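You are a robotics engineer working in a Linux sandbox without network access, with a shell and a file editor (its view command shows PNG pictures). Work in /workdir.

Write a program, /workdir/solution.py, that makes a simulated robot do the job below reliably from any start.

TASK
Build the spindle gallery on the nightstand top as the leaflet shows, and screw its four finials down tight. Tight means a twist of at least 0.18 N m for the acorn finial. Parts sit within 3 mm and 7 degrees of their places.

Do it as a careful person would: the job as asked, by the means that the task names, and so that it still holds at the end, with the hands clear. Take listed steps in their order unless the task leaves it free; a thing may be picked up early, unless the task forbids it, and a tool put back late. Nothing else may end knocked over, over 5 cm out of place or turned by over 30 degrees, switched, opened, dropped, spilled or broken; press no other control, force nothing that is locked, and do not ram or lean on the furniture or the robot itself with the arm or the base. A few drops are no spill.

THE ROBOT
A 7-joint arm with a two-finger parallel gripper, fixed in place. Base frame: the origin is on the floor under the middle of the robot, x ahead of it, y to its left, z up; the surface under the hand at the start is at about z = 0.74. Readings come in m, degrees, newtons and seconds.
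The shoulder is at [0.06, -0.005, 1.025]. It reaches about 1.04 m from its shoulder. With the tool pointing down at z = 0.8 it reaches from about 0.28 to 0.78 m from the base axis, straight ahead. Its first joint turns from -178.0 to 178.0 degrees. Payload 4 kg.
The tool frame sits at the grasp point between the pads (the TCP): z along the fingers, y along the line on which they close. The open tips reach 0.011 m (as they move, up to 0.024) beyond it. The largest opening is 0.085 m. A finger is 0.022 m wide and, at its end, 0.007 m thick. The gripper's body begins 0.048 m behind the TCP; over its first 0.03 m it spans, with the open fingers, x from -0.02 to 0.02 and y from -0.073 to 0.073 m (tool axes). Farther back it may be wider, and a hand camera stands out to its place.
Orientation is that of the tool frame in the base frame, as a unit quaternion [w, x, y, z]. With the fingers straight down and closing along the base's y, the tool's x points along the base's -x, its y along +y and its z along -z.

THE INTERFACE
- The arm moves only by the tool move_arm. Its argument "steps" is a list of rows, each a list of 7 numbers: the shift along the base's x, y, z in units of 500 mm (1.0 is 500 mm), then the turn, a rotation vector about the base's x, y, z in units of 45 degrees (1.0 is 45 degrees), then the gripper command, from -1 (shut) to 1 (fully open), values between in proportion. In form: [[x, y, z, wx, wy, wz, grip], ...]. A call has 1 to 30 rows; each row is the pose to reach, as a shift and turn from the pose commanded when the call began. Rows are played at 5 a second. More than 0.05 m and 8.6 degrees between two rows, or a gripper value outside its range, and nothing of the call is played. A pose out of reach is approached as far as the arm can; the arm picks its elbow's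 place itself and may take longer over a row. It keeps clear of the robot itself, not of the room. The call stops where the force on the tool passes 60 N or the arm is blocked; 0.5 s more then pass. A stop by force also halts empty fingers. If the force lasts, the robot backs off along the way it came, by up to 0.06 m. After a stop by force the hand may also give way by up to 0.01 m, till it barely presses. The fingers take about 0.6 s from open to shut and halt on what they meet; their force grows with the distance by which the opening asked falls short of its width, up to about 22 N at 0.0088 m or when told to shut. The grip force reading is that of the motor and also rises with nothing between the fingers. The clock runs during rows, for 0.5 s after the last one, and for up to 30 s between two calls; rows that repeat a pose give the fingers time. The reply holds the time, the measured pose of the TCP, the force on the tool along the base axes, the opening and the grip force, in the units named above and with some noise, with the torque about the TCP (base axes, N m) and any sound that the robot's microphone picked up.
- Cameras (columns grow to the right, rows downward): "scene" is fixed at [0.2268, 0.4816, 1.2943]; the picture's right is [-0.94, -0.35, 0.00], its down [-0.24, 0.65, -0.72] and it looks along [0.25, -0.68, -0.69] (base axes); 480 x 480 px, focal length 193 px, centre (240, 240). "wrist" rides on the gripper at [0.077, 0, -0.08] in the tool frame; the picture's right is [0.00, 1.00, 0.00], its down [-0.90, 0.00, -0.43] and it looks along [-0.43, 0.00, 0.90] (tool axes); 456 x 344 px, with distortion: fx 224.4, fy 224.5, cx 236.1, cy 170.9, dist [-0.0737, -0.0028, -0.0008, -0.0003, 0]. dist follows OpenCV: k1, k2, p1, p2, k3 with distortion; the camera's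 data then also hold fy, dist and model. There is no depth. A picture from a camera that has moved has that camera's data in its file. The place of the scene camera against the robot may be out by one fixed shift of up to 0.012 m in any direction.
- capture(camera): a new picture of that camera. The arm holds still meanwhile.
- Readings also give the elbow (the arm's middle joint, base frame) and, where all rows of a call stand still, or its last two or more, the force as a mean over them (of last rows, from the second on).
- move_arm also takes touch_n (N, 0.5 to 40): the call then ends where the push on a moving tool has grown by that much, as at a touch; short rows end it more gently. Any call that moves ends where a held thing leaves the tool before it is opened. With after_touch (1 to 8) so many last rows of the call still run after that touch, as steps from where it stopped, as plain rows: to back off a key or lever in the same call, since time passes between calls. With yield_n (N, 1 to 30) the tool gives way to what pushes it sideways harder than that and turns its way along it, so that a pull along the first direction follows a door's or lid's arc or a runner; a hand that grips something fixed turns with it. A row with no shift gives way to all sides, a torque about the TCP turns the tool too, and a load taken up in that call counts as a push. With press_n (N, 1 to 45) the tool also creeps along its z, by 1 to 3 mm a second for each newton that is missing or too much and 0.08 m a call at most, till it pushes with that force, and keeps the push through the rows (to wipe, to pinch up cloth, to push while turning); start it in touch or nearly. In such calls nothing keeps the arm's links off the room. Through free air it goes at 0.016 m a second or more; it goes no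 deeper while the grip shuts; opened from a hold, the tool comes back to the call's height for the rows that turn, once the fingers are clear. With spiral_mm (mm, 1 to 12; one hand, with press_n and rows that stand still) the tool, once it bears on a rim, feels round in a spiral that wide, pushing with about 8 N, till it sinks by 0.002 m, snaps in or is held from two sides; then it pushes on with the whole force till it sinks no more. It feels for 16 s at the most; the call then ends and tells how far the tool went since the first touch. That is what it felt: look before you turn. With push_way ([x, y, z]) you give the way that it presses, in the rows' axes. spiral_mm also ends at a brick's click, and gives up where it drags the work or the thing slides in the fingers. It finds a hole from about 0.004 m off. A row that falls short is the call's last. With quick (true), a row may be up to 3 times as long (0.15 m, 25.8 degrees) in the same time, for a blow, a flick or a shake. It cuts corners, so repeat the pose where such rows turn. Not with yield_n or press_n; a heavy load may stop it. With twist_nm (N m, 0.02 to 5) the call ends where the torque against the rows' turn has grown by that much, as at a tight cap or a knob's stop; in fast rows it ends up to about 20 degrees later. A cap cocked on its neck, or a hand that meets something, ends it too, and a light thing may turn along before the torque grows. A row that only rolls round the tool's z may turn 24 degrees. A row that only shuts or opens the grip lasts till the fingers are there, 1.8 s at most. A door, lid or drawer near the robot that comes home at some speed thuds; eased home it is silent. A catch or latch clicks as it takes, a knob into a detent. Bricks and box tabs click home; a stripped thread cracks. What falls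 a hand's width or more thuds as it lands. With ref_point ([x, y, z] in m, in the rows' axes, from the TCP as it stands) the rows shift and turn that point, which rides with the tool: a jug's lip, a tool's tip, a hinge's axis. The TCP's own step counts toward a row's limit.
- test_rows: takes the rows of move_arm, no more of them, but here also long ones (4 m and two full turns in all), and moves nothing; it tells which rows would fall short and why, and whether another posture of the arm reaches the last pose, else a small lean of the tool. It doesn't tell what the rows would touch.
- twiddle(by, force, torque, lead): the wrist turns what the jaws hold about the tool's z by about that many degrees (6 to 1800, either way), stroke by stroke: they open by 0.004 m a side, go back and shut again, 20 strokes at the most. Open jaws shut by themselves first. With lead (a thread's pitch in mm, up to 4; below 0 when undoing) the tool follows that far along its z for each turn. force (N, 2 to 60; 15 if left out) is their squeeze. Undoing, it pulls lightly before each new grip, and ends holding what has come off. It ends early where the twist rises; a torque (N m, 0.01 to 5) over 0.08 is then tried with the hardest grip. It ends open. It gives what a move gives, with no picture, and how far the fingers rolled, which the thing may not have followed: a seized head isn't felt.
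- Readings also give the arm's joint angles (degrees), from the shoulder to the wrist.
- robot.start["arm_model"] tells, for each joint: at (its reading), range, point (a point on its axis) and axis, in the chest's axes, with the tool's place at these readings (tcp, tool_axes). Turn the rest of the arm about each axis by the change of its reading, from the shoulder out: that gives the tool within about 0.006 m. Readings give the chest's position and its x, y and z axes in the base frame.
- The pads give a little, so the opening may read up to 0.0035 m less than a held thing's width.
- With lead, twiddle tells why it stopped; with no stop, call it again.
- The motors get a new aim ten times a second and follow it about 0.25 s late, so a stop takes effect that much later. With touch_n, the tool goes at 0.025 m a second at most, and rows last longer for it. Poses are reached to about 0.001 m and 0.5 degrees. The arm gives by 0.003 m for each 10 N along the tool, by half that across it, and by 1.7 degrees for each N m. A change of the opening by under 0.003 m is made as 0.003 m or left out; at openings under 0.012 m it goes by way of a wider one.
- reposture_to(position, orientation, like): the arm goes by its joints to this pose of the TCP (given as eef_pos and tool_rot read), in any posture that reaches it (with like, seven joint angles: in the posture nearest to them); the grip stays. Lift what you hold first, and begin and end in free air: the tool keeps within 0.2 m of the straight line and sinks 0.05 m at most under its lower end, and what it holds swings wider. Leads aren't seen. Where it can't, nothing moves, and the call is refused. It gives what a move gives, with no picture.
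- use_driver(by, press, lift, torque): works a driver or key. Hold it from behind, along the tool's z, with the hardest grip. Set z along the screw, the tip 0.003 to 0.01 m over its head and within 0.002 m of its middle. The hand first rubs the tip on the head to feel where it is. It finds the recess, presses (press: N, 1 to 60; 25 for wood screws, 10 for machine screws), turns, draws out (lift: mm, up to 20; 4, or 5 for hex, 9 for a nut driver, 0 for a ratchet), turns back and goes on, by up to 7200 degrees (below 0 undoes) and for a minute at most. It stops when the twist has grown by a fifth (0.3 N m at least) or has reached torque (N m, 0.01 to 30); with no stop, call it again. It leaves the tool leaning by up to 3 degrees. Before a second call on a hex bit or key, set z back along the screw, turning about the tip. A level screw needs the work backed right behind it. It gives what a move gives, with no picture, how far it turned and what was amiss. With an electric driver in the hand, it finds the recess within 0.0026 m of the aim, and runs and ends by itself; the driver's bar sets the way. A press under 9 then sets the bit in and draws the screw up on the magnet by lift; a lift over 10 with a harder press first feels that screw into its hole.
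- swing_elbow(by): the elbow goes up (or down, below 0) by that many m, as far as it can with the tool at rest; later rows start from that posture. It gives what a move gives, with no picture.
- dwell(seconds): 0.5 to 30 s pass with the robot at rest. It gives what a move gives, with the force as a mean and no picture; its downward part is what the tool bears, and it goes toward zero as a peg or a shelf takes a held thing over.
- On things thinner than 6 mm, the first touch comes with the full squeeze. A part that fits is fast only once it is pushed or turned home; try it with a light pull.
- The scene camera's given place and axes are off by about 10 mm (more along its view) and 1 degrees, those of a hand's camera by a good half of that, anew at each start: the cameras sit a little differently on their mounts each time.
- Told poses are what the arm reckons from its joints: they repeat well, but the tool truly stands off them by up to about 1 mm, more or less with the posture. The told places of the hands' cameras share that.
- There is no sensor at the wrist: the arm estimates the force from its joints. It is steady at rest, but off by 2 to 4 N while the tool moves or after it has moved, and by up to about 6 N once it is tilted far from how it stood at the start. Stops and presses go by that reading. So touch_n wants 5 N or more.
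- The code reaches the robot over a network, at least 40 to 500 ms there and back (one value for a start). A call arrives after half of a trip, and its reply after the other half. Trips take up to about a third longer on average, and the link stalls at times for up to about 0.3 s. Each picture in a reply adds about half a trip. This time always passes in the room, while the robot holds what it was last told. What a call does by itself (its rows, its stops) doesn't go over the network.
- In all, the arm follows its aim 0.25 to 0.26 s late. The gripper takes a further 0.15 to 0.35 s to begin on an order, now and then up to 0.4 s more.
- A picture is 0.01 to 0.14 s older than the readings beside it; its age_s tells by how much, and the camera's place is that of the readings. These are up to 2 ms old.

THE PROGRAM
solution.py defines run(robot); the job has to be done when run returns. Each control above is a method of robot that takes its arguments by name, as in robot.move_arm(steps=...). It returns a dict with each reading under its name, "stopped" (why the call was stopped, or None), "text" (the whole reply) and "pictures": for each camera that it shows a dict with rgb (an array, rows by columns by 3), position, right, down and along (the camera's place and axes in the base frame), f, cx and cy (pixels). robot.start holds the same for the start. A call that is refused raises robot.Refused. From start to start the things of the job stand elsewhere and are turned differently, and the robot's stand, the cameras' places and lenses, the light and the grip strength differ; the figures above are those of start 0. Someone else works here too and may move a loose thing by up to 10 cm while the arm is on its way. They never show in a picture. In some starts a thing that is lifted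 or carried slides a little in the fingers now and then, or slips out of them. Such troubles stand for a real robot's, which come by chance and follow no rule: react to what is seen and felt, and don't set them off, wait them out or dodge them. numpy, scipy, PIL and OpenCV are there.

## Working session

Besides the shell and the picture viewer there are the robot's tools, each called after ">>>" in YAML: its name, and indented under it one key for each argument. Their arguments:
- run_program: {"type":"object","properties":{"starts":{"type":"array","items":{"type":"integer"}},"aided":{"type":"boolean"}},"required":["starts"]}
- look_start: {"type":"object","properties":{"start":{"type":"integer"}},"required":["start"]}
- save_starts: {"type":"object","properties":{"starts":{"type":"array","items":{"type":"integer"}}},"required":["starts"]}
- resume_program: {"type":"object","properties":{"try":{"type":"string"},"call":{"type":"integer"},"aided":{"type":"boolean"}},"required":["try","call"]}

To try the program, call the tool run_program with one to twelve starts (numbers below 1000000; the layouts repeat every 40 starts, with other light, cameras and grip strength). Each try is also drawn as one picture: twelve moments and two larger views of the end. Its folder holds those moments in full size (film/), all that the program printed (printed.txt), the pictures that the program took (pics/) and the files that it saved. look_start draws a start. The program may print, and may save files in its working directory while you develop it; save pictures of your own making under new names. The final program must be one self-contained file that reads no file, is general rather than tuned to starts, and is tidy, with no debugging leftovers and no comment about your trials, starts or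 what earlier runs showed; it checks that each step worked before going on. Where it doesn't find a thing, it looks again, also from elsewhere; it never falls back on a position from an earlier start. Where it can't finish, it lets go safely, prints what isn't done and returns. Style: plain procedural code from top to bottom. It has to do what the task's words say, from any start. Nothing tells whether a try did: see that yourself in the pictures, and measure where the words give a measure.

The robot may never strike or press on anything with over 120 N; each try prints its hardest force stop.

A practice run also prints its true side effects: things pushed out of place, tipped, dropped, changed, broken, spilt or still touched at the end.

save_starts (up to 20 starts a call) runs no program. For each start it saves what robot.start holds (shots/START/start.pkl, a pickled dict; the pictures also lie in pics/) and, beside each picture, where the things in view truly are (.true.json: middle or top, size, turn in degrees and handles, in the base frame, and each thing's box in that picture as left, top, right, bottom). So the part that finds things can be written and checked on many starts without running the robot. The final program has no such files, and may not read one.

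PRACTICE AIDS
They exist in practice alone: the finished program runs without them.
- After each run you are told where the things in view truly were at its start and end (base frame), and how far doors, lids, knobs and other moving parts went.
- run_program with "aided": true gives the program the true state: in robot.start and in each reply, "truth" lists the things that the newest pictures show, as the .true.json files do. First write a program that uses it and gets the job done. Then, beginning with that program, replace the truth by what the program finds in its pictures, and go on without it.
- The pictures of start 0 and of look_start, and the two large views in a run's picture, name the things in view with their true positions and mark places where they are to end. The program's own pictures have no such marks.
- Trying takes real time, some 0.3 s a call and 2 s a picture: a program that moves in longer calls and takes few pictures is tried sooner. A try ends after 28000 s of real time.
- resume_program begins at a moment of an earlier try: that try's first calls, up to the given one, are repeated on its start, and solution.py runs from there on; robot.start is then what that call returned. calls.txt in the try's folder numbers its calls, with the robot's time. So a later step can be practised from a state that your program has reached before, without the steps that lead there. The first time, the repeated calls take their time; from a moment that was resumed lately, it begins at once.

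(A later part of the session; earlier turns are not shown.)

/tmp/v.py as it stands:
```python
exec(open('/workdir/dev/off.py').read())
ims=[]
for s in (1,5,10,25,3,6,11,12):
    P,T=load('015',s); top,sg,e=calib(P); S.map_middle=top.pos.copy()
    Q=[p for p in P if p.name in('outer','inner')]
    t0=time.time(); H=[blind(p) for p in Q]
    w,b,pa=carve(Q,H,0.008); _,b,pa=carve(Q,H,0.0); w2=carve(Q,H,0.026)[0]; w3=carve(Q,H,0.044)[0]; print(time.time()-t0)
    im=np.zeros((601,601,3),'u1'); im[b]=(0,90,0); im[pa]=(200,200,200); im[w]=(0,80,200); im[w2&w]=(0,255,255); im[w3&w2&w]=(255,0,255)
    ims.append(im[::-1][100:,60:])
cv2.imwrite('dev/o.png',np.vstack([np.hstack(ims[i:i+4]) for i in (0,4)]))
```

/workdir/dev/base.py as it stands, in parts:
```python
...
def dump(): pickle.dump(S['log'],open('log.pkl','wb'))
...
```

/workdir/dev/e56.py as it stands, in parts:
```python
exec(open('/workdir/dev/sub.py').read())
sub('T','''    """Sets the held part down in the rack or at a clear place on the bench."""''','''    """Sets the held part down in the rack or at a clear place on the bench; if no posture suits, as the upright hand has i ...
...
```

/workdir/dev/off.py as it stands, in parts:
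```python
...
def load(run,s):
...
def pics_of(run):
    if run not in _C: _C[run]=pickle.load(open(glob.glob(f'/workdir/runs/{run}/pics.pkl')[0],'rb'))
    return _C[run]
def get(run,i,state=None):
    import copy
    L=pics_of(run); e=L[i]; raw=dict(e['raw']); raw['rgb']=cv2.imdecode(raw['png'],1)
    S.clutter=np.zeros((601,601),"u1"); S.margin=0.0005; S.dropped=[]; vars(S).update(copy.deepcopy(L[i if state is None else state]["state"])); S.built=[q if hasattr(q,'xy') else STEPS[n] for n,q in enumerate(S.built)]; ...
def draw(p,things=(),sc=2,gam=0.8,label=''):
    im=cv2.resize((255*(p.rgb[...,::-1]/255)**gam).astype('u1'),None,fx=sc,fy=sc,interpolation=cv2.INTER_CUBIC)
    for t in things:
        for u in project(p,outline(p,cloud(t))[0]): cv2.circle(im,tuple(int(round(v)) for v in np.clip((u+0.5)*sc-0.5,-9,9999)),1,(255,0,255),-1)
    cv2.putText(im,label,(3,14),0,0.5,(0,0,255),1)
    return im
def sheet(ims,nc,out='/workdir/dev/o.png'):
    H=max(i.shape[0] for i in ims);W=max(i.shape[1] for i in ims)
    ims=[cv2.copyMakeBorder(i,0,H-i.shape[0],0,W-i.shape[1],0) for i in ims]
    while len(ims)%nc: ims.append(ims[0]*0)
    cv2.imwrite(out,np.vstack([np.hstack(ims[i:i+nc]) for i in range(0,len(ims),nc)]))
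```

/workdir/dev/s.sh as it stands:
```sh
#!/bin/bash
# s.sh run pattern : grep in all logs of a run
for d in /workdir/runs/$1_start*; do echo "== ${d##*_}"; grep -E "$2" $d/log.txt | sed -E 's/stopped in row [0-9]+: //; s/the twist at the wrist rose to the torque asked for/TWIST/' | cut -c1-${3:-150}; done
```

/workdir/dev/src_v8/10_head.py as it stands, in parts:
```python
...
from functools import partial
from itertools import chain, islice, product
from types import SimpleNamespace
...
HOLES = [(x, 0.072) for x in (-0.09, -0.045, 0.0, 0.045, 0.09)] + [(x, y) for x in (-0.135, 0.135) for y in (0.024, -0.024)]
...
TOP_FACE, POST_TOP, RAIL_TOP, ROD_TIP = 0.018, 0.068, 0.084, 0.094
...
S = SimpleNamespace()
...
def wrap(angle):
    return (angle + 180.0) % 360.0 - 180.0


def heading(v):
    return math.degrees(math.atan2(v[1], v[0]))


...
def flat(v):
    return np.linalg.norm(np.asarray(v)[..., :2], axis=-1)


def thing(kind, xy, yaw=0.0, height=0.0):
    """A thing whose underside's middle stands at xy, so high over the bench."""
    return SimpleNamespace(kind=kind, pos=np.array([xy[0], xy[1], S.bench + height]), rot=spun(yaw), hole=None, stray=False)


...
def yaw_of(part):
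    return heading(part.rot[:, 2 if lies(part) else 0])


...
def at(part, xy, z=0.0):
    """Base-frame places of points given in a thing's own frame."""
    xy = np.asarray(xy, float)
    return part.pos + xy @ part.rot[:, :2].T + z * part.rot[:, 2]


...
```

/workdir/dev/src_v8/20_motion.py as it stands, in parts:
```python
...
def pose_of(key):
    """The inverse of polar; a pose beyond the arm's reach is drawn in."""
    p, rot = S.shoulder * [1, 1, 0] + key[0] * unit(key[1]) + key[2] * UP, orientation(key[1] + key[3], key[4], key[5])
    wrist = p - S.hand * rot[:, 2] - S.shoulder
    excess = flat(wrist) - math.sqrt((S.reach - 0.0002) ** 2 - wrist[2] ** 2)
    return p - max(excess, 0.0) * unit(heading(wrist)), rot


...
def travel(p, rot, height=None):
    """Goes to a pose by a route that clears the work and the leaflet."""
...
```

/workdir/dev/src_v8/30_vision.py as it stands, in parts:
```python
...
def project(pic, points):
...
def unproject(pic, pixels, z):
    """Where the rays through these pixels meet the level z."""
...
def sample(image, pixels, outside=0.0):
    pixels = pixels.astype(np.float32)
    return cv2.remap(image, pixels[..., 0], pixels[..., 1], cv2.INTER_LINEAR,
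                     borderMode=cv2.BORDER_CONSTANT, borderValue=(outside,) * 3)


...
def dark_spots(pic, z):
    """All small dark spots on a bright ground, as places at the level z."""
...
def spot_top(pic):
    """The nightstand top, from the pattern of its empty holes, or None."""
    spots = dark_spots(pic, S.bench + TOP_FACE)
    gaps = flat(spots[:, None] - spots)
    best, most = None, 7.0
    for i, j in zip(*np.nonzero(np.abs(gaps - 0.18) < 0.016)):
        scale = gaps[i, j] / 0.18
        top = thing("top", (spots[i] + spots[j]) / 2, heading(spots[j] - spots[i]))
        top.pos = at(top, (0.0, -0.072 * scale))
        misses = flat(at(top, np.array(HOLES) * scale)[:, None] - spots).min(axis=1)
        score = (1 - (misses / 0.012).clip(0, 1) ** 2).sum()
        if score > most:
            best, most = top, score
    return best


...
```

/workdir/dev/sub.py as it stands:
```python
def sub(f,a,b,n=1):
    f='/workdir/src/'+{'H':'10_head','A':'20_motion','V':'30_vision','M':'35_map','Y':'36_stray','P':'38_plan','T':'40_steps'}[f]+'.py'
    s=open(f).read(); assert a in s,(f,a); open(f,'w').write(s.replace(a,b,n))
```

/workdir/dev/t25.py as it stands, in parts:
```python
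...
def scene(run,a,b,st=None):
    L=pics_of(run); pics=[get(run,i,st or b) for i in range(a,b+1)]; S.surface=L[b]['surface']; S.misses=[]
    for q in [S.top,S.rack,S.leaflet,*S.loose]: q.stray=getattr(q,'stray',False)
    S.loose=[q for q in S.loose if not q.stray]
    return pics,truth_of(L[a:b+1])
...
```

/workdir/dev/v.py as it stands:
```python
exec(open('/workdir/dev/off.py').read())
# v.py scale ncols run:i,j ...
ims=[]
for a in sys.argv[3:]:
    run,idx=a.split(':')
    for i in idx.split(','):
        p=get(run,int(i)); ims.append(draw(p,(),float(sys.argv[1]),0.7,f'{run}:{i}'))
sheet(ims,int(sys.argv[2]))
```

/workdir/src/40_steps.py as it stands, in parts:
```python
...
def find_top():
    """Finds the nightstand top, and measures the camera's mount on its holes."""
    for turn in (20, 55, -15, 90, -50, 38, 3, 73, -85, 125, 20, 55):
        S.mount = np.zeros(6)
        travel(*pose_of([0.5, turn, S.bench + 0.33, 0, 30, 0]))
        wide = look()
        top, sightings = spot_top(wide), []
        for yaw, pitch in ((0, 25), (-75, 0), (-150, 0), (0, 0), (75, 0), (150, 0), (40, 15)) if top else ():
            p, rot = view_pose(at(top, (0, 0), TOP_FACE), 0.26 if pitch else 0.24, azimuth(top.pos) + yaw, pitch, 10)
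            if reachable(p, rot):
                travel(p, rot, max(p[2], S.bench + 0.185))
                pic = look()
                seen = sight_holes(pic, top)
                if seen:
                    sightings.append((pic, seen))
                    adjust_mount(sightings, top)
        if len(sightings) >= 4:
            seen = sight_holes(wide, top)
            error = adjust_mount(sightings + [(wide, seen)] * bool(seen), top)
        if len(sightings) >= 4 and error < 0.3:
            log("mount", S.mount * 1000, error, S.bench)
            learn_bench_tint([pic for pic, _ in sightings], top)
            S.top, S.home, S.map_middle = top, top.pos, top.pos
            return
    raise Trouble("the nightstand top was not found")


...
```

View /workdir/dev/o.png

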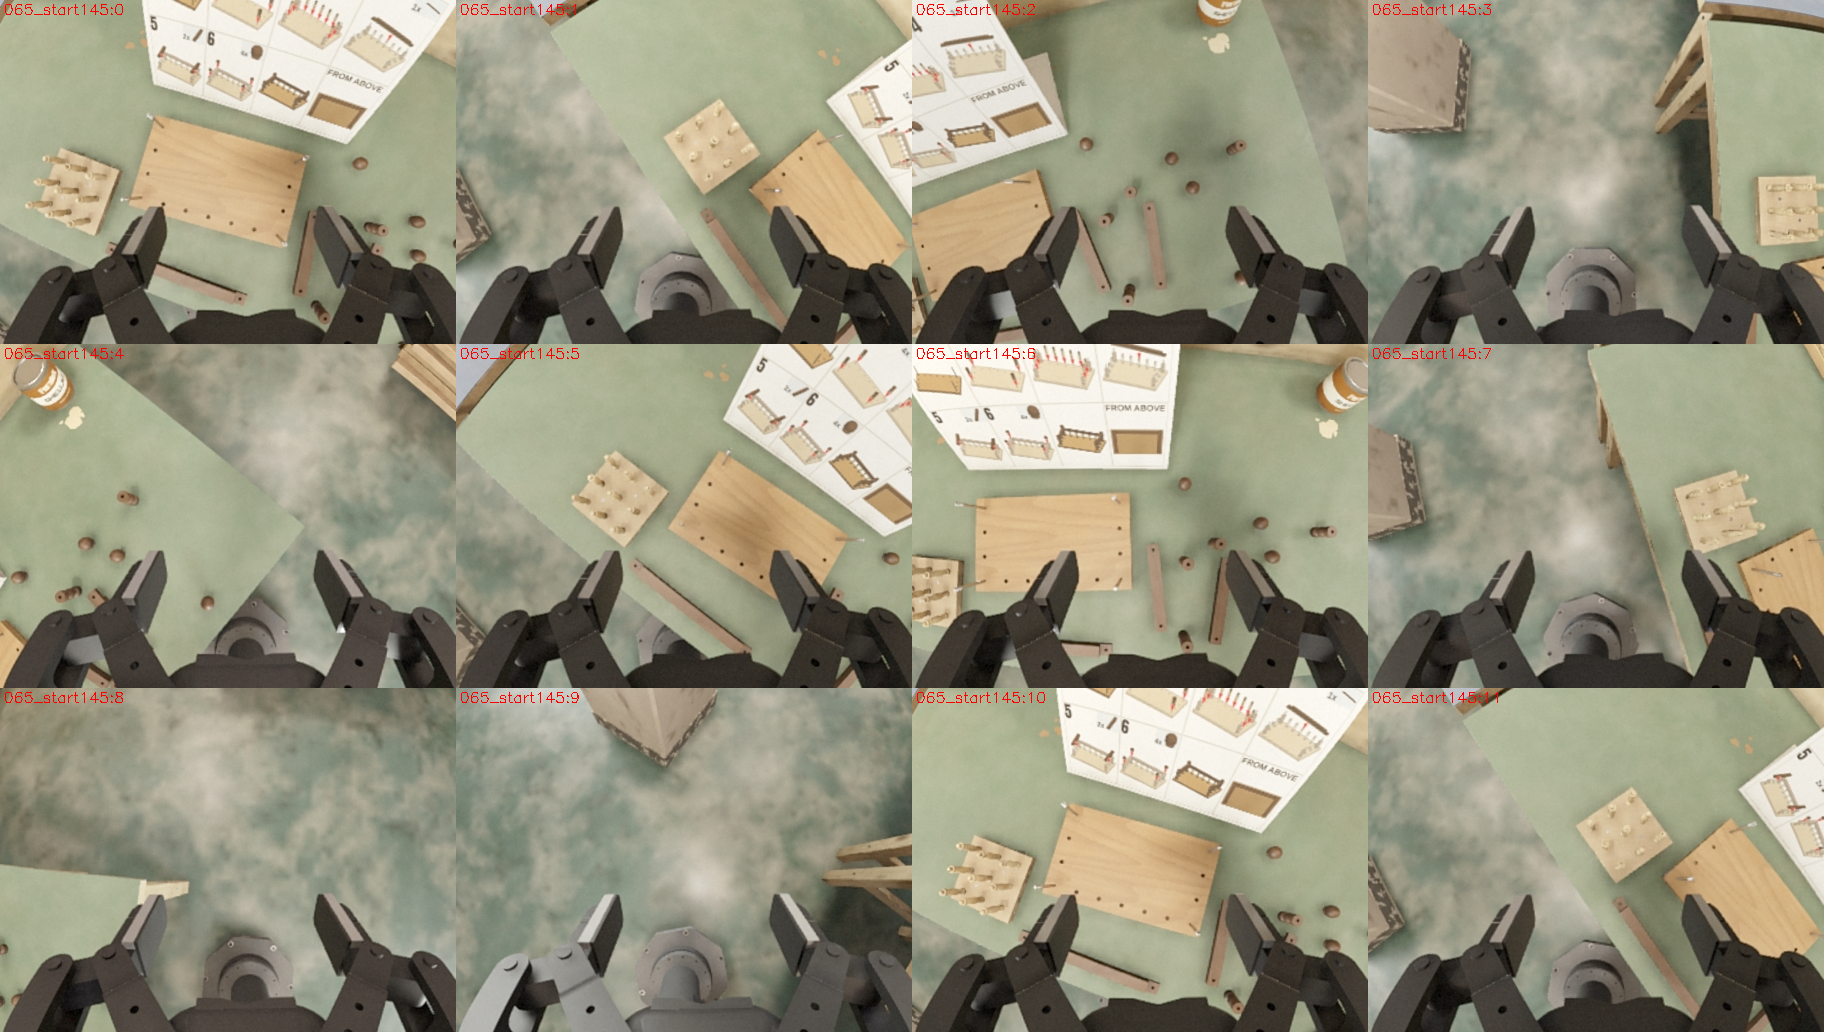

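```bash
cd /workdir; cat > /tmp/a.py <<'E'
exec(open('/workdir/dev/off.py').read())
ims=[]
for i in (0,5,6,10):
    p=get('065_start145',i)
    sp=dark_spots(p,S.bench+TOP_FACE)
    top=thing('top',(0.556,0.216),95)
    print(i,len(sp),[ (flat(at(thing('top',(0.556,0.216),y),HOLES)[:,None]-sp).min(axis=1)*1000).round() for y in (95,-85)])
    im=draw(p,(),2,0.7,str(i))
    for u in project(p,sp): cv2.circle(im,tuple(int(v*2) for v in u),6,(255,0,0),1)
    ims.append(im)
sheet(ims,2)
E
python3 /tmp/a.py; ls shots | wc -l; ls runs | wc -l; ls runs/*/pics.pkl | wc -l
```

```text
0 101 [array([ 4.,  4.,  3.,  3., 15.,  4.,  4.,  3.,  3.]), array([56., 79., 68., 84., 46.,  3.,  3.,  4.,  4.])]
5 88 [array([34.,  7.,  6.,  4.,  4., 47.,  9.,  2.,  2.]), array([46., 64., 71., 59., 56.,  2.,  2.,  9., 47.])]
6 106 [array([ 3., 44., 41.,  5.,  5.,  1.,  1.,  6.,  6.]), array([61., 96., 88., 46., 25.,  6.,  6.,  1.,  1.])]
10 91 [array([ 4.,  3.,  3.,  3., 16.,  5.,  4.,  3.,  3.]), array([ 56., 100., 100.,  61.,  27.,   3.,   3.,   4.,   5.])]
40
194
162
```

```bash
cd /workdir; cat > /tmp/a.py <<'E'
exec(open('/workdir/dev/off.py').read())
from itertools import combinations
import os
def spots2(pic, z, ratio):
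    rgb = cv2.GaussianBlur(pic.rgb, (0, 0), 0.7)
    red = rgb[..., 0]
    ar = cv2.morphologyEx(rgb, cv2.MORPH_CLOSE, cv2.getStructuringElement(cv2.MORPH_ELLIPSE, (17, 17)))
    around=ar[...,0]
    count, _, stats, centres = cv2.connectedComponentsWithStats(((red < 0.82 * around) & (around > 60)).astype(np.uint8))
    keep = [i for i in range(1, count) if 3 <= stats[i, 4] <= 220 and max(stats[i, 2:4]) < 2 * min(stats[i, 2:4]) + 2]
    c=centres[keep]
    if not keep: return np.zeros((0,3)),np.zeros(0)
    a=sample(ar,c[None])[0]
    return unproject(pic, c, z), a[:,2]/a[:,0]
def hyps(spots):
    z=spots[:,:2]@[1,1j]; holes=np.array(HOLES)@[1,1j]
    out=[]
    for a,b in combinations(holes,2):
        if abs(b-a)>0.17:
            turn=(z[None]-z[:,None])/(b-a)
            i,j=np.nonzero(np.abs(np.abs(turn)-1)<0.09)
            t=turn[i,j]; o=z[i]-t*a
            m=np.abs((o[:,None]+t[:,None]*holes)[...,None]-z).min(axis=2,initial=1)
            sc=(1-(m/0.012).clip(0,1)**2).sum(axis=1)
            out+=list(zip(sc,o,t))
    return out
rows=[]
for run in sorted(os.listdir('runs')):
    if not os.path.exists(f'runs/{run}/pics.pkl'): continue
    try: L=pics_of(run)
    except Exception: continue
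    tops=[e['state'].get('top') for e in L[:14] if e['state'].get('top') is not None]
    if len(L)<20 and '145' not in run or L[0]['state'].get('top') is not None: _C_=None; continue
    if '145' in run: T=(0.556+0.216j,95)
    elif tops: T=(tops[0].pos[0]+1j*tops[0].pos[1],yaw_of(tops[0]))
    else: continue
    for i in range(min(len(L),18)):
        st=L[i]['state']
        if st.get('built') or st.get('held') : break
        p=get(run,i); S.mount=np.zeros(6)
        if p.tool_pos[2]<1.04: continue
        sp,r=spots2(p,0.758,0)
        res=[]
        for lim in (9,0.8):
            h=hyps(sp[r<lim])
            ok=[abs(o-T[0])<0.035 and abs(wrap(np.degrees(np.angle(t))-T[1]))<10 for s,o,t in h]
            res+=[max([s for (s,o,t),k in zip(h,ok) if k],default=0),max([s for (s,o,t),k in zip(h,ok) if not k],default=0)]
        h=hyps(sp); g=[(s,o,t) for s,o,t in h if abs(o-T[0])<0.035 and s>7.5]
        rr=0
        if g:
            s,o,t=max(g,key=lambda x:x[0]); z=sp[:,:2]@[1,1j]; d=np.abs((o+t*(np.array(HOLES)@[1,1j]))[:,None]-z); rr=np.median(r[d.argmin(axis=1)])
        rows.append((run,i,*res,rr,float(spot_top(p) is not None)))
    globals()['_C'].clear()
pickle.dump(rows,open('/tmp/rows.pkl','wb'))
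A=np.array([r[2:] for r in rows]); print(len(A))
for k,n in enumerate(['true all','false all','true wood','false wood','ratio']): print(n,np.percentile(A[:,k],[0,10,25,50,75,90,99,99.9,100]))
print('old',A[:,5].mean(),[ (th,(A[:,2]>th).mean(),((A[:,3]>th)&(A[:,3]>A[:,2])).sum()) for th in (5,5.5,6,6.5,7)])
F=np.array([r[2:] for r in rows if r[1]==0]); print('first',F[:,5].mean(),[ (th,(F[:,2]>th).mean()) for th in (5,5.5,6,6.5,7)])
E
time python3 /tmp/a.py
```

```text
1464
true all [0.   0.   0.   6.98 8.99 8.99 9.   9.   9.  ]
false all [2.98 3.88 4.33 4.99 5.15 5.64 6.18 6.55 6.78]
true wood [0.   0.   0.   6.98 8.99 8.99 9.   9.   9.  ]
false wood [2.   3.71 4.02 4.96 5.   5.52 5.99 6.52 6.78]
ratio [0.   0.   0.   0.   0.5  0.53 0.58 0.63 0.64]
old 0.4405737704918033 [(5, np.float64(0.6010928961748634), np.int64(31)), (5.5, np.float64(0.6010928961748634), np.int64(7)), (6, np.float64(0.51775956284153), np.int64(0)), (6.5, np.float64(0.5170765027322405), np.int64(0)), (7, np.float64(0.45491803278688525), np.int64(0))]
first 0.7218045112781954 [(5, np.float64(0.8721804511278195)), (5.5, np.float64(0.8721804511278195)), (6, np.float64(0.8120300751879699)), (6.5, np.float64(0.8120300751879699)), (7, np.float64(0.7293233082706767))]
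real	2m8.717s
user	1m57.157s
sys	0m3.569s
```

```bash
cd /workdir; python3 - <<'E'
exec(open('/workdir/dev/sub.py').read())
sub('V','''    """The nightstand top, from the pattern of its empty holes, or None."""
    spots = dark_spots(pic, S.bench + TOP_FACE)
    gaps = flat(spots[:, None] - spots)
    best, most = None, 7.0
    for i, j in zip(*np.nonzero(np.abs(gaps - 0.18) < 0.016)):
        scale = gaps[i, j] / 0.18
        top = thing("top", (spots[i] + spots[j]) / 2, heading(spots[j] - spots[i]))
        top.pos = at(top, (0.0, -0.072 * scale))
        misses = flat(at(top, np.array(HOLES) * scale)[:, None] - spots).min(axis=1)
        score = (1 - (misses / 0.012).clip(0, 1) ** 2).sum()
        if score > most:
            best, most = top, score
    return best
''','''    """The nightstand top, from the pattern of its empty holes, or None. Places and turns are complex numbers here."""
    spots, holes = dark_spots(pic, S.bench + TOP_FACE) @ [1, 1j, 0], np.array(HOLES) @ [1, 1j]
    best, most = None, 6.5
    for first, last in (pair for pair in combinations(holes, 2) if abs(pair[1] - pair[0]) > 0.17):
        turns = (spots - spots[:, None]) / (last - first)
        for i, j in np.argwhere(np.abs(np.abs(turns) - 1) < 0.09):
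            origin = spots[i] - turns[i, j] * first
            misses = np.abs(origin + turns[i, j] * holes[:, None] - spots).min(axis=1)
            score = (1 - (misses / 0.012).clip(0, 1) ** 2).sum()
            if score > most:
                best, most = thing("top", (origin.real, origin.imag), np.angle(turns[i, j], deg=True)), score
    return best
''')
sub('H','from itertools import chain, islice, product','from itertools import chain, combinations, islice, product')
sub('T','''    for turn in (20, 55, -15, 90, -50, 38, 3, 73, -85, 125, 20, 55):
        S.mount = np.zeros(6)
        travel(*pose_of([0.5, turn, S.bench + 0.33, 0, 30, 0]))''','''    for turns, out in product(((20, 50, -10), (35, 5, 70, -30), (100, -60)), (0.5, 0.42, 0.56)):
      for turn in turns:
        S.mount = np.zeros(6)
        travel(*pose_of([out, turn, S.bench + 0.33, 0, 30, 0]))''')
E
python3 - <<'E'
import glob,json,re,numpy as np
az=[]
for d in sorted(glob.glob('/workdir/shots/*')):
    for f in glob.glob(d+'/pics/*scene.true.json'):
        j=json.load(open(f)); j=j if isinstance(j,list) else j.get('things',j)
        for t in j:
            if 'top' in t['name']:
                c=t.get('centre') or t.get('middle'); az.append((round(np.degrees(np.arctan2(c[1],c[0]-0.06))),round(np.hypot(c[1],c[0]-0.06),2)))
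print(sorted(az))
E
cd /workdir; grep -h "mount" runs/0[4-6]*/log.txt | awk '{print $1,$2,$(NF-1)}' | sort -k3 -n | tail -8;  grep -h "mount" runs/0[4-6]*/log.txt | awk '{print $2}' | sort | uniq -c; grep -h " leaflet " runs/0[4-6]*/log.txt | awk '{print $4}' | sort -n | head -8
```

```text
[(11, np.float64(0.44)), (14, np.float64(0.45)), (14, np.float64(0.56)), (16, np.float64(0.44)), (16, np.float64(0.58)), (19, np.float64(0.45)), (20, np.float64(0.48)), (20, np.float64(0.51)), (21, np.float64(0.47)), (21, np.float64(0.47)), (22, np.float64(0.45)), (23, np.float64(0.45)), (24, np.float64(0.54)), (24, np.float64(0.54)), (25, np.float64(0.44)), (25, np.float64(0.51)), (25, np.float64(0.56)), (27, np.float64(0.47)), (28, np.float64(0.48)), (30, np.float64(0.46)), (30, np.float64(0.55)), (31, np.float64(0.49)), (54, np.float64(0.52)), (54, np.float64(0.59)), (54, np.float64(0.59)), (54, np.float64(0.63)), (55, np.float64(0.66)), (58, np.float64(0.63)), (60, np.float64(0.6)), (61, np.float64(0.53)), (62, np.float64(0.58)), (63, np.float64(0.63)), (64, np.float64(0.55)), (64, np.float64(0.64)), (65, np.float64(0.58)), (66, np.float64(0.55)), (66, np.float64(0.58)), (66, np.float64(0.6)), (67, np.float64(0.6)), (67, np.float64(0.61))]
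[c18 p7] 0.0727
[c20 p8] 0.0727
[c18 p7] 0.0743
[c20 p8] 0.0748
[c18 p7] 0.0751
[c18 p7] 0.0782
[c18 p7] 0.0815
[c18 p7] 0.0819
     56 p7]
     26 p8]
      1 p9]
0.641
0.643
0.646
0.649
0.651
0.653
0.662
0.665
```

```bash
cd /workdir; python3 - <<'E'
exec(open('/workdir/dev/sub.py').read())
sub('T','''    for turns, out in product(((20, 50, -10), (35, 5, 70, -30), (100, -60)), (0.5, 0.42, 0.56)):
      for turn in turns:
''','''    for out, turn in product((0.5, 0.42, 0.58), (20, 58, 38, 5, 75, -20, 100, -50)):
''')
E
cat > /tmp/a.py <<'E'
exec(open('/workdir/dev/off.py').read())
for i in range(12):
    p=get('065_start145',i); t0=time.time(); t=spot_top(p); print(i, t and (t.pos,yaw_of(t)), time.time()-t0)
E
python3 /tmp/a.py; dev/s.sh 065 "TROUBLE|STOPPED|END" | cut -c1-170 | awk 'length>0' | head -150
```

```text
0 (array([0.56, 0.22, 0.74]), 94.65346723285985) 0.11048650741577148
1 None 0.06640768051147461
2 None 0.04697275161743164
3 None 0.026582717895507812
4 None 0.030176401138305664
5 (array([0.55, 0.22, 0.74]), 94.69635987338557) 0.09370303153991699
6 (array([0.56, 0.21, 0.74]), 94.7577000915391) 0.09062671661376953
7 None 0.02685236930847168
8 None 0.02001786231994629
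9 None 0.04075193405151367
10 (array([0.56, 0.22, 0.74]), 94.83011635160987) 0.08818745613098145
11 None 0.061614036560058594
== start135
[c52 p19] TROUBLE in put_in a post slipped out of the fingers
[c52 p19] TROUBLE a post slipped out of the fingers 
[c449 p73] TROUBLE a long rail slipped out of the fingers 
[c666 p97] TROUBLE in put_in a short rail slipped out of the fingers
[c666 p97] TROUBLE a short rail slipped out of the fingers 
[c798 p116] TROUBLE a spindle no longer stands in its hole 
[c858 p145] TROUBLE a spindle is not where it seemed to be 
[c944 p187] TROUBLE no spindle is to be found 
[c1030 p229] TROUBLE no spindle is to be found 
[c1116 p271] TROUBLE no spindle is to be found 
[c1202 p313] TROUBLE no spindle is to be found 
[c1288 p355] TROUBLE no spindle is to be found 
[c1374 p397] TROUBLE no spindle is to be found 
[c1460 p439] TROUBLE no spindle is to be found 
[c1546 p481] TROUBLE no spindle is to be found 
[c1632 p523] TROUBLE no spindle is to be found 
[c1632 p523] STOPPED Traceback (most recent call last):
[c1633 p523] END 3575.4 cpu 608.9
== start136
[c106 p25] TROUBLE in put_in a post slipped out of the fingers
[c106 p25] TROUBLE a post slipped out of the fingers 
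[c143 p37] TROUBLE in put_in a post slipped out of the fingers
[c148 p37] TROUBLE a post is not in its place 
[c233 p59] TROUBLE in put_in a post slipped out of the fingers
[c233 p59] TROUBLE a post slipped out of the fingers 
[c305 p77] TROUBLE in put_in a spindle slipped out of the fingers
[c305 p77] TROUBLE a spindle slipped out of the fingers 
[c754 p126] TROUBLE in put_in a long rail slipped out of the fingers
[c754 p126] TROUBLE a long rail slipped out of the fingers 
[c967 p150] TROUBLE in put_in a short rail slipped out of the fingers
[c976 p150] TROUBLE a short rail is not in its place 
[c1159 p191] TROUBLE in put_in a short rail slipped out of the fingers
[c1168 p191] TROUBLE a short rail is not in its place 
[c1324 p216] TROUBLE a finial is not in its place 
[c1533 p250] END 4113.2 cpu 272.7
== start137
[c84 p23] TROUBLE in put_in a post slipped out of the fingers
[c84 p23] TROUBLE a post slipped out of the fingers 
[c329 p59] TROUBLE in put_in a spindle slipped out of the fingers
[c346 p59] TROUBLE a spindle is not in its place 
[c711 p96] TROUBLE in put_in a long rail slipped out of the fingers
[c720 p96] TROUBLE a long rail is not in its place 
[c891 p117] TROUBLE a spindle no longer stands in its hole 
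[c1133 p155] TROUBLE a long rail slipped out of the fingers 
[c1340 p179] TROUBLE a short rail slipped out of the fingers 
[c1553 p210] TROUBLE in put_in a finial slipped out of the fingers
[c1553 p210] TROUBLE a finial slipped out of the fingers 
[c1689 p235] END 4452.9 cpu 193.9
== start138
[c77 p22] TROUBLE in put_in a post slipped out of the fingers
[c77 p22] TROUBLE a post slipped out of the fingers 
[c138 p37] TROUBLE in put_in a post slipped out of the fingers
[c138 p37] TROUBLE a post slipped out of the fingers 
[c305 p68] TROUBLE in put_in a spindle slipped out of the fingers
[c305 p68] TROUBLE a spindle slipped out of the fingers 
[c395 p86] TROUBLE a spindle slipped out of the fingers 
[c772 p123] TROUBLE a long rail slipped out of the fingers 
[c1154 p170] TROUBLE in put_in a finial slipped out of the fingers
[c1154 p170] TROUBLE a finial slipped out of the fingers 
[c1263 p194] END 3513.7 cpu 118.6
== start139
[c51 p20] TROUBLE in put_in a post slipped out of the fingers
[c51 p20] TROUBLE a post slipped out of the fingers 
[c170 p44] TROUBLE in put_in a post slipped out of the fingers
[c175 p44] TROUBLE a post is not in its place 
[c311 p69] TROUBLE a spindle slipped out of the fingers 
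[c382 p84] TROUBLE in put_in a spindle slipped out of the fingers
[c382 p84] TROUBLE a spindle slipped out of the fingers 
[c430 p97] TROUBLE a spindle slipped out of the fingers 
[c759 p134] TROUBLE in put_in a long rail slipped out of the fingers
[c759 p134] TROUBLE a long rail slipped out of the fingers 
[c1017 p165] TROUBLE in put_in a short rail slipped out of the fingers
[c1017 p165] TROUBLE a short rail slipped out of the fingers 
[c1074 p180] TROUBLE a short rail slipped out of the fingers 
[c1406 p233] TROUBLE a finial slipped out of the fingers 
[c1531 p257] TROUBLE in put_in a finial slipped out of the fingers
[c1536 p257] TROUBLE a finial is not in its place 
[c1619 p276] END 4177.0 cpu 187.0
== start140
[c78 p22] TROUBLE a post slipped out of the fingers 
[c172 p43] TROUBLE in put_in a post slipped out of the fingers
[c172 p43] TROUBLE a post slipped out of the fingers 
[c331 p70] TROUBLE in put_in a spindle slipped out of the fingers
[c331 p70] TROUBLE a spindle slipped out of the fingers 
[c720 p113] TROUBLE a long rail slipped out of the fingers 
[c927 p137] TROUBLE in put_in a short rail slipped out of the fingers
[c927 p137] TROUBLE a short rail slipped out of the fingers 
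[c1102 p162] TROUBLE the grip missed a short rail 
[c1266 p190] TROUBLE a finial slipped out of the fingers 
[c1382 p212] END 4090.2 cpu 203.6
== start141
[c48 p19] TROUBLE a post slipped out of the fingers 
[c235 p49] TROUBLE in put_in a spindle slipped out of the fingers
[c235 p49] TROUBLE a spindle slipped out of the fingers 
[c312 p77] TROUBLE a spindle slipped out of the fingers 
[c788 p137] TROUBLE in put_in a long rail slipped out of the fingers
[c797 p137] TROUBLE a long rail is not in its place 
[c830 p150] TROUBLE something is in the way at a long rail 
[c864 p163] TROUBLE something is in the way at a long rail 
[c895 p176] TROUBLE something is in the way at a long rail 
[c926 p189] TROUBLE something is in the way at a long rail 
[c959 p202] TROUBLE something is in the way at a long rail 
[c990 p215] TROUBLE something is in the way at a long rail 
[c1023 p228] TROUBLE something is in the way at a long rail 
[c1054 p241] TROUBLE something is in the way at a long rail 
[c1088 p254] TROUBLE something is in the way at a long rail 
[c1088 p254] STOPPED Traceback (most recent call last):
[c1089 p254] END 2415.6 cpu 408.7
== start142
[c51 p20] TROUBLE in put_in a post slipped out of the fingers
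[c56 p20] TROUBLE a post is not in its place 
[c176 p44] TROUBLE a post slipped out of the fingers 
[c292 p69] TROUBLE in put_in a spindle slipped out of the fingers
[c309 p69] TROUBLE a spindle is not in its place 
[c453 p102] TROUBLE a spindle is not in its place 
[c620 p140] TROUBLE in put_in a spindle slipped out of the fingers
[c637 p140] TROUBLE a spindle is not in its place 
[c772 p175] TROUBLE in put_in a spindle slipped out of the fingers
[c772 p175] TROUBLE a spindle slipped out of the fingers 
[c883 p194] TROUBLE in put_in a spindle slipped out of the fingers
[c883 p194] TROUBLE a spindle slipped out of the fingers 
[c1032 p242] TROUBLE no spindle is to be found 
[c1120 p284] TROUBLE no spindle is to be found 
[c1208 p326] TROUBLE no spindle is to be found 
[c1296 p368] TROUBLE no spindle is to be found 
[c1384 p410] TROUBLE no spindle is to be found 
[c1472 p452] TROUBLE no spindle is to be found 
[c1560 p494] TROUBLE no spindle is to be found 
[c1648 p536] TROUBLE no spindle is to be found 
[c1736 p578] TROUBLE no spindle is to be found 
[c1824 p620] TROUBLE no spindle is to be found 
[c1824 p620] STOPPED Traceback (most recent call last):
[c1825 p620] END 3578.6 cpu 286.4
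== start143
[c49 p19] TROUBLE in put_in a post slipped out of the fingers
[c54 p19] TROUBLE a post is not in its place 
[c213 p46] TROUBLE in put_in a spindle slipped out of the fingers
[c230 p46] TROUBLE a spindle is not in its place 
[c338 p65] TROUBLE a spindle slipped out of the fingers 
[c786 p127] TROUBLE in put_in a long rail slipped out of the fingers
[c795 p127] TROUBLE a long rail is not in its place 
[c970 p146] TROUBLE the grip missed a long rail 
[c1065 p167] TROUBLE a short rail slipped out of the fingers 
[c1300 p198] TROUBLE a finial slipped out of the fingers 
[c1396 p219] TROUBLE in put_in a finial slipped out of the fingers
[c1396 p219] TROUBLE a finial slipped out of the fingers 
[c1455 p235] END 4425.6 cpu 134.0
== start144
[c80 p22] TROUBLE in put_in a post slipped out of the fingers
```

```bash
cd /workdir; awk '/c788 p137/,/c900 /' runs/065_start141/log.txt | cut -c1-260 | head -50; python3 dev/v.py 1.3 3 065_start141:148,149,150,161,162,163
```

```text
[c788 p137] INJECT long rail 13
[c788 p137] LOST long rail [372.9  513.15 890.37] 0 1552.6
[c788 p137] TROUBLE in put_in a long rail slipped out of the fingers
[c792 p137] height -8.15 None (2.3 -2.8 0.1)
[c796 p137] height -7.95 None (1.8 -1 0.4)
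[c797 p137] TROUBLE a long rail is not in its place 
[c797 p137] STEP long rail (0 0.072) 1 1574.2
[c817 p147] leaflet 0.891
[c817 p147] found long rail [391.7  450.72 769.03] 0.5  stray
[c817 p147] truth spindle [440. 305. 784.] 71 169
[c817 p147] truth spindle [460. 327. 778.] -76 52
[c817 p147] truth long rail [390. 453. 769.] 134.0 90
[c817 p147] survey {'post': 0, 'spindle': 0, 'long rail': 0, 'short rail': 0, 'finial': 0}
[c824 p150] inspect long rail [390.9  452.72 769.03] 133.7 0.509  3
[c824 p150] truth long rail [390. 453. 769.] 134.0 90
[c829 p150] blocked [ 0.19  0.82 11.51] stopped in row 9: TOUCH (2.8 -3.3 0.7) {'worth': np.float64(0.0021131098031000766), 'free': np.float64(0.0026188698974790813), 'spin': 0, 'roll': -12, 'width': np.float64(0.021000000000000008)}
[c830 p150] TROUBLE something is in the way at a long rail 
[c830 p150] STEP long rail (0 0.072) 2 1671.5
[c850 p160] leaflet 0.887
[c850 p160] found long rail [392.2  450.72 769.03] 0.494  stray
[c850 p160] truth spindle [440. 305. 784.] 70 169
[c850 p160] truth spindle [460. 327. 778.] -76 52
[c850 p160] truth long rail [390. 453. 769.] 134.0 90
[c850 p160] survey {'post': 0, 'spindle': 0, 'long rail': 0, 'short rail': 0, 'finial': 0}
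[c857 p163] inspect long rail [390.2  453.52 769.03] 133.9 0.501  3
[c857 p163] truth long rail [390. 453. 769.] 134.0 90
[c863 p163] blocked [ 0.2   0.54 11.53] stopped in row 9: TOUCH (2.6 -4.7 -0.4) {'worth': np.float64(0.0028594469742299652), 'free': np.float64(0.003365849512543206), 'spin': 0, 'roll': -12, 'width': np.float64(0.02100000000000007)}
[c864 p163] TROUBLE something is in the way at a long rail 
[c864 p163] STEP long rail (0 0.072) 3 1764.0
[c884 p173] leaflet 0.892
[c884 p173] found long rail [391.1  451.72 769.03] 0.489  stray
[c884 p173] truth spindle [440. 305. 784.] 69 169
[c884 p173] truth spindle [460. 327. 778.] -76 52
[c884 p173] truth long rail [390. 453. 769.] 134.0 90
[c884 p173] survey {'post': 0, 'spindle': 0, 'long rail': 0, 'short rail': 0, 'finial': 0}
[c891 p176] inspect long rail [391.1  452.92 769.03] 133.9 0.512  3
[c891 p176] truth long rail [390. 453. 769.] 134.0 90
[c894 p176] blocked [ 0.29 -0.13 10.87] stopped in row 8: TOUCH (3.5 -3.6 1.7) {'worth': np.float64(0.002235269496159234), 'free': np.float64(0.0027431523402622307), 'spin': 0, 'roll': -12, 'width': np.float64(0.02100000000000003)}
[c895 p176] TROUBLE something is in the way at a long rail 
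[c895 p176] STEP long rail (0 0.072) 4 1853.2
[c915 p186] leaflet 0.892
[c915 p186] found long rail [391.1  451.02 769.03] 0.507  stray
[c915 p186] truth spindle [440. 305. 784.] 69 169
[c915 p186] truth spindle [460. 327. 778.] -76 52
[c915 p186] truth long rail [390. 453. 769.] 134.0 90
[c915 p186] survey {'post': 0, 'spindle': 0, 'long rail': 0, 'short rail': 0, 'finial': 0}
[c922 p189] inspect long rail [390.3  453.02 769.03] 133.9 0.499  3
[c922 p189] truth long rail [390. 453. 769.] 134.0 90
[c925 p189] blocked [ 0.    0.33 11.02] stopped in row 9: TOUCH (2.6 -4.4 -0.9) {'worth': np.float64(0.00265844156270146), 'free': np.float64(0.0031653065046202476), 'spin': 0, 'roll': -12, 'width': np.float64(0.021000000000000022)}
[c926 p189] TROUBLE something is in the way at a long rail 
```

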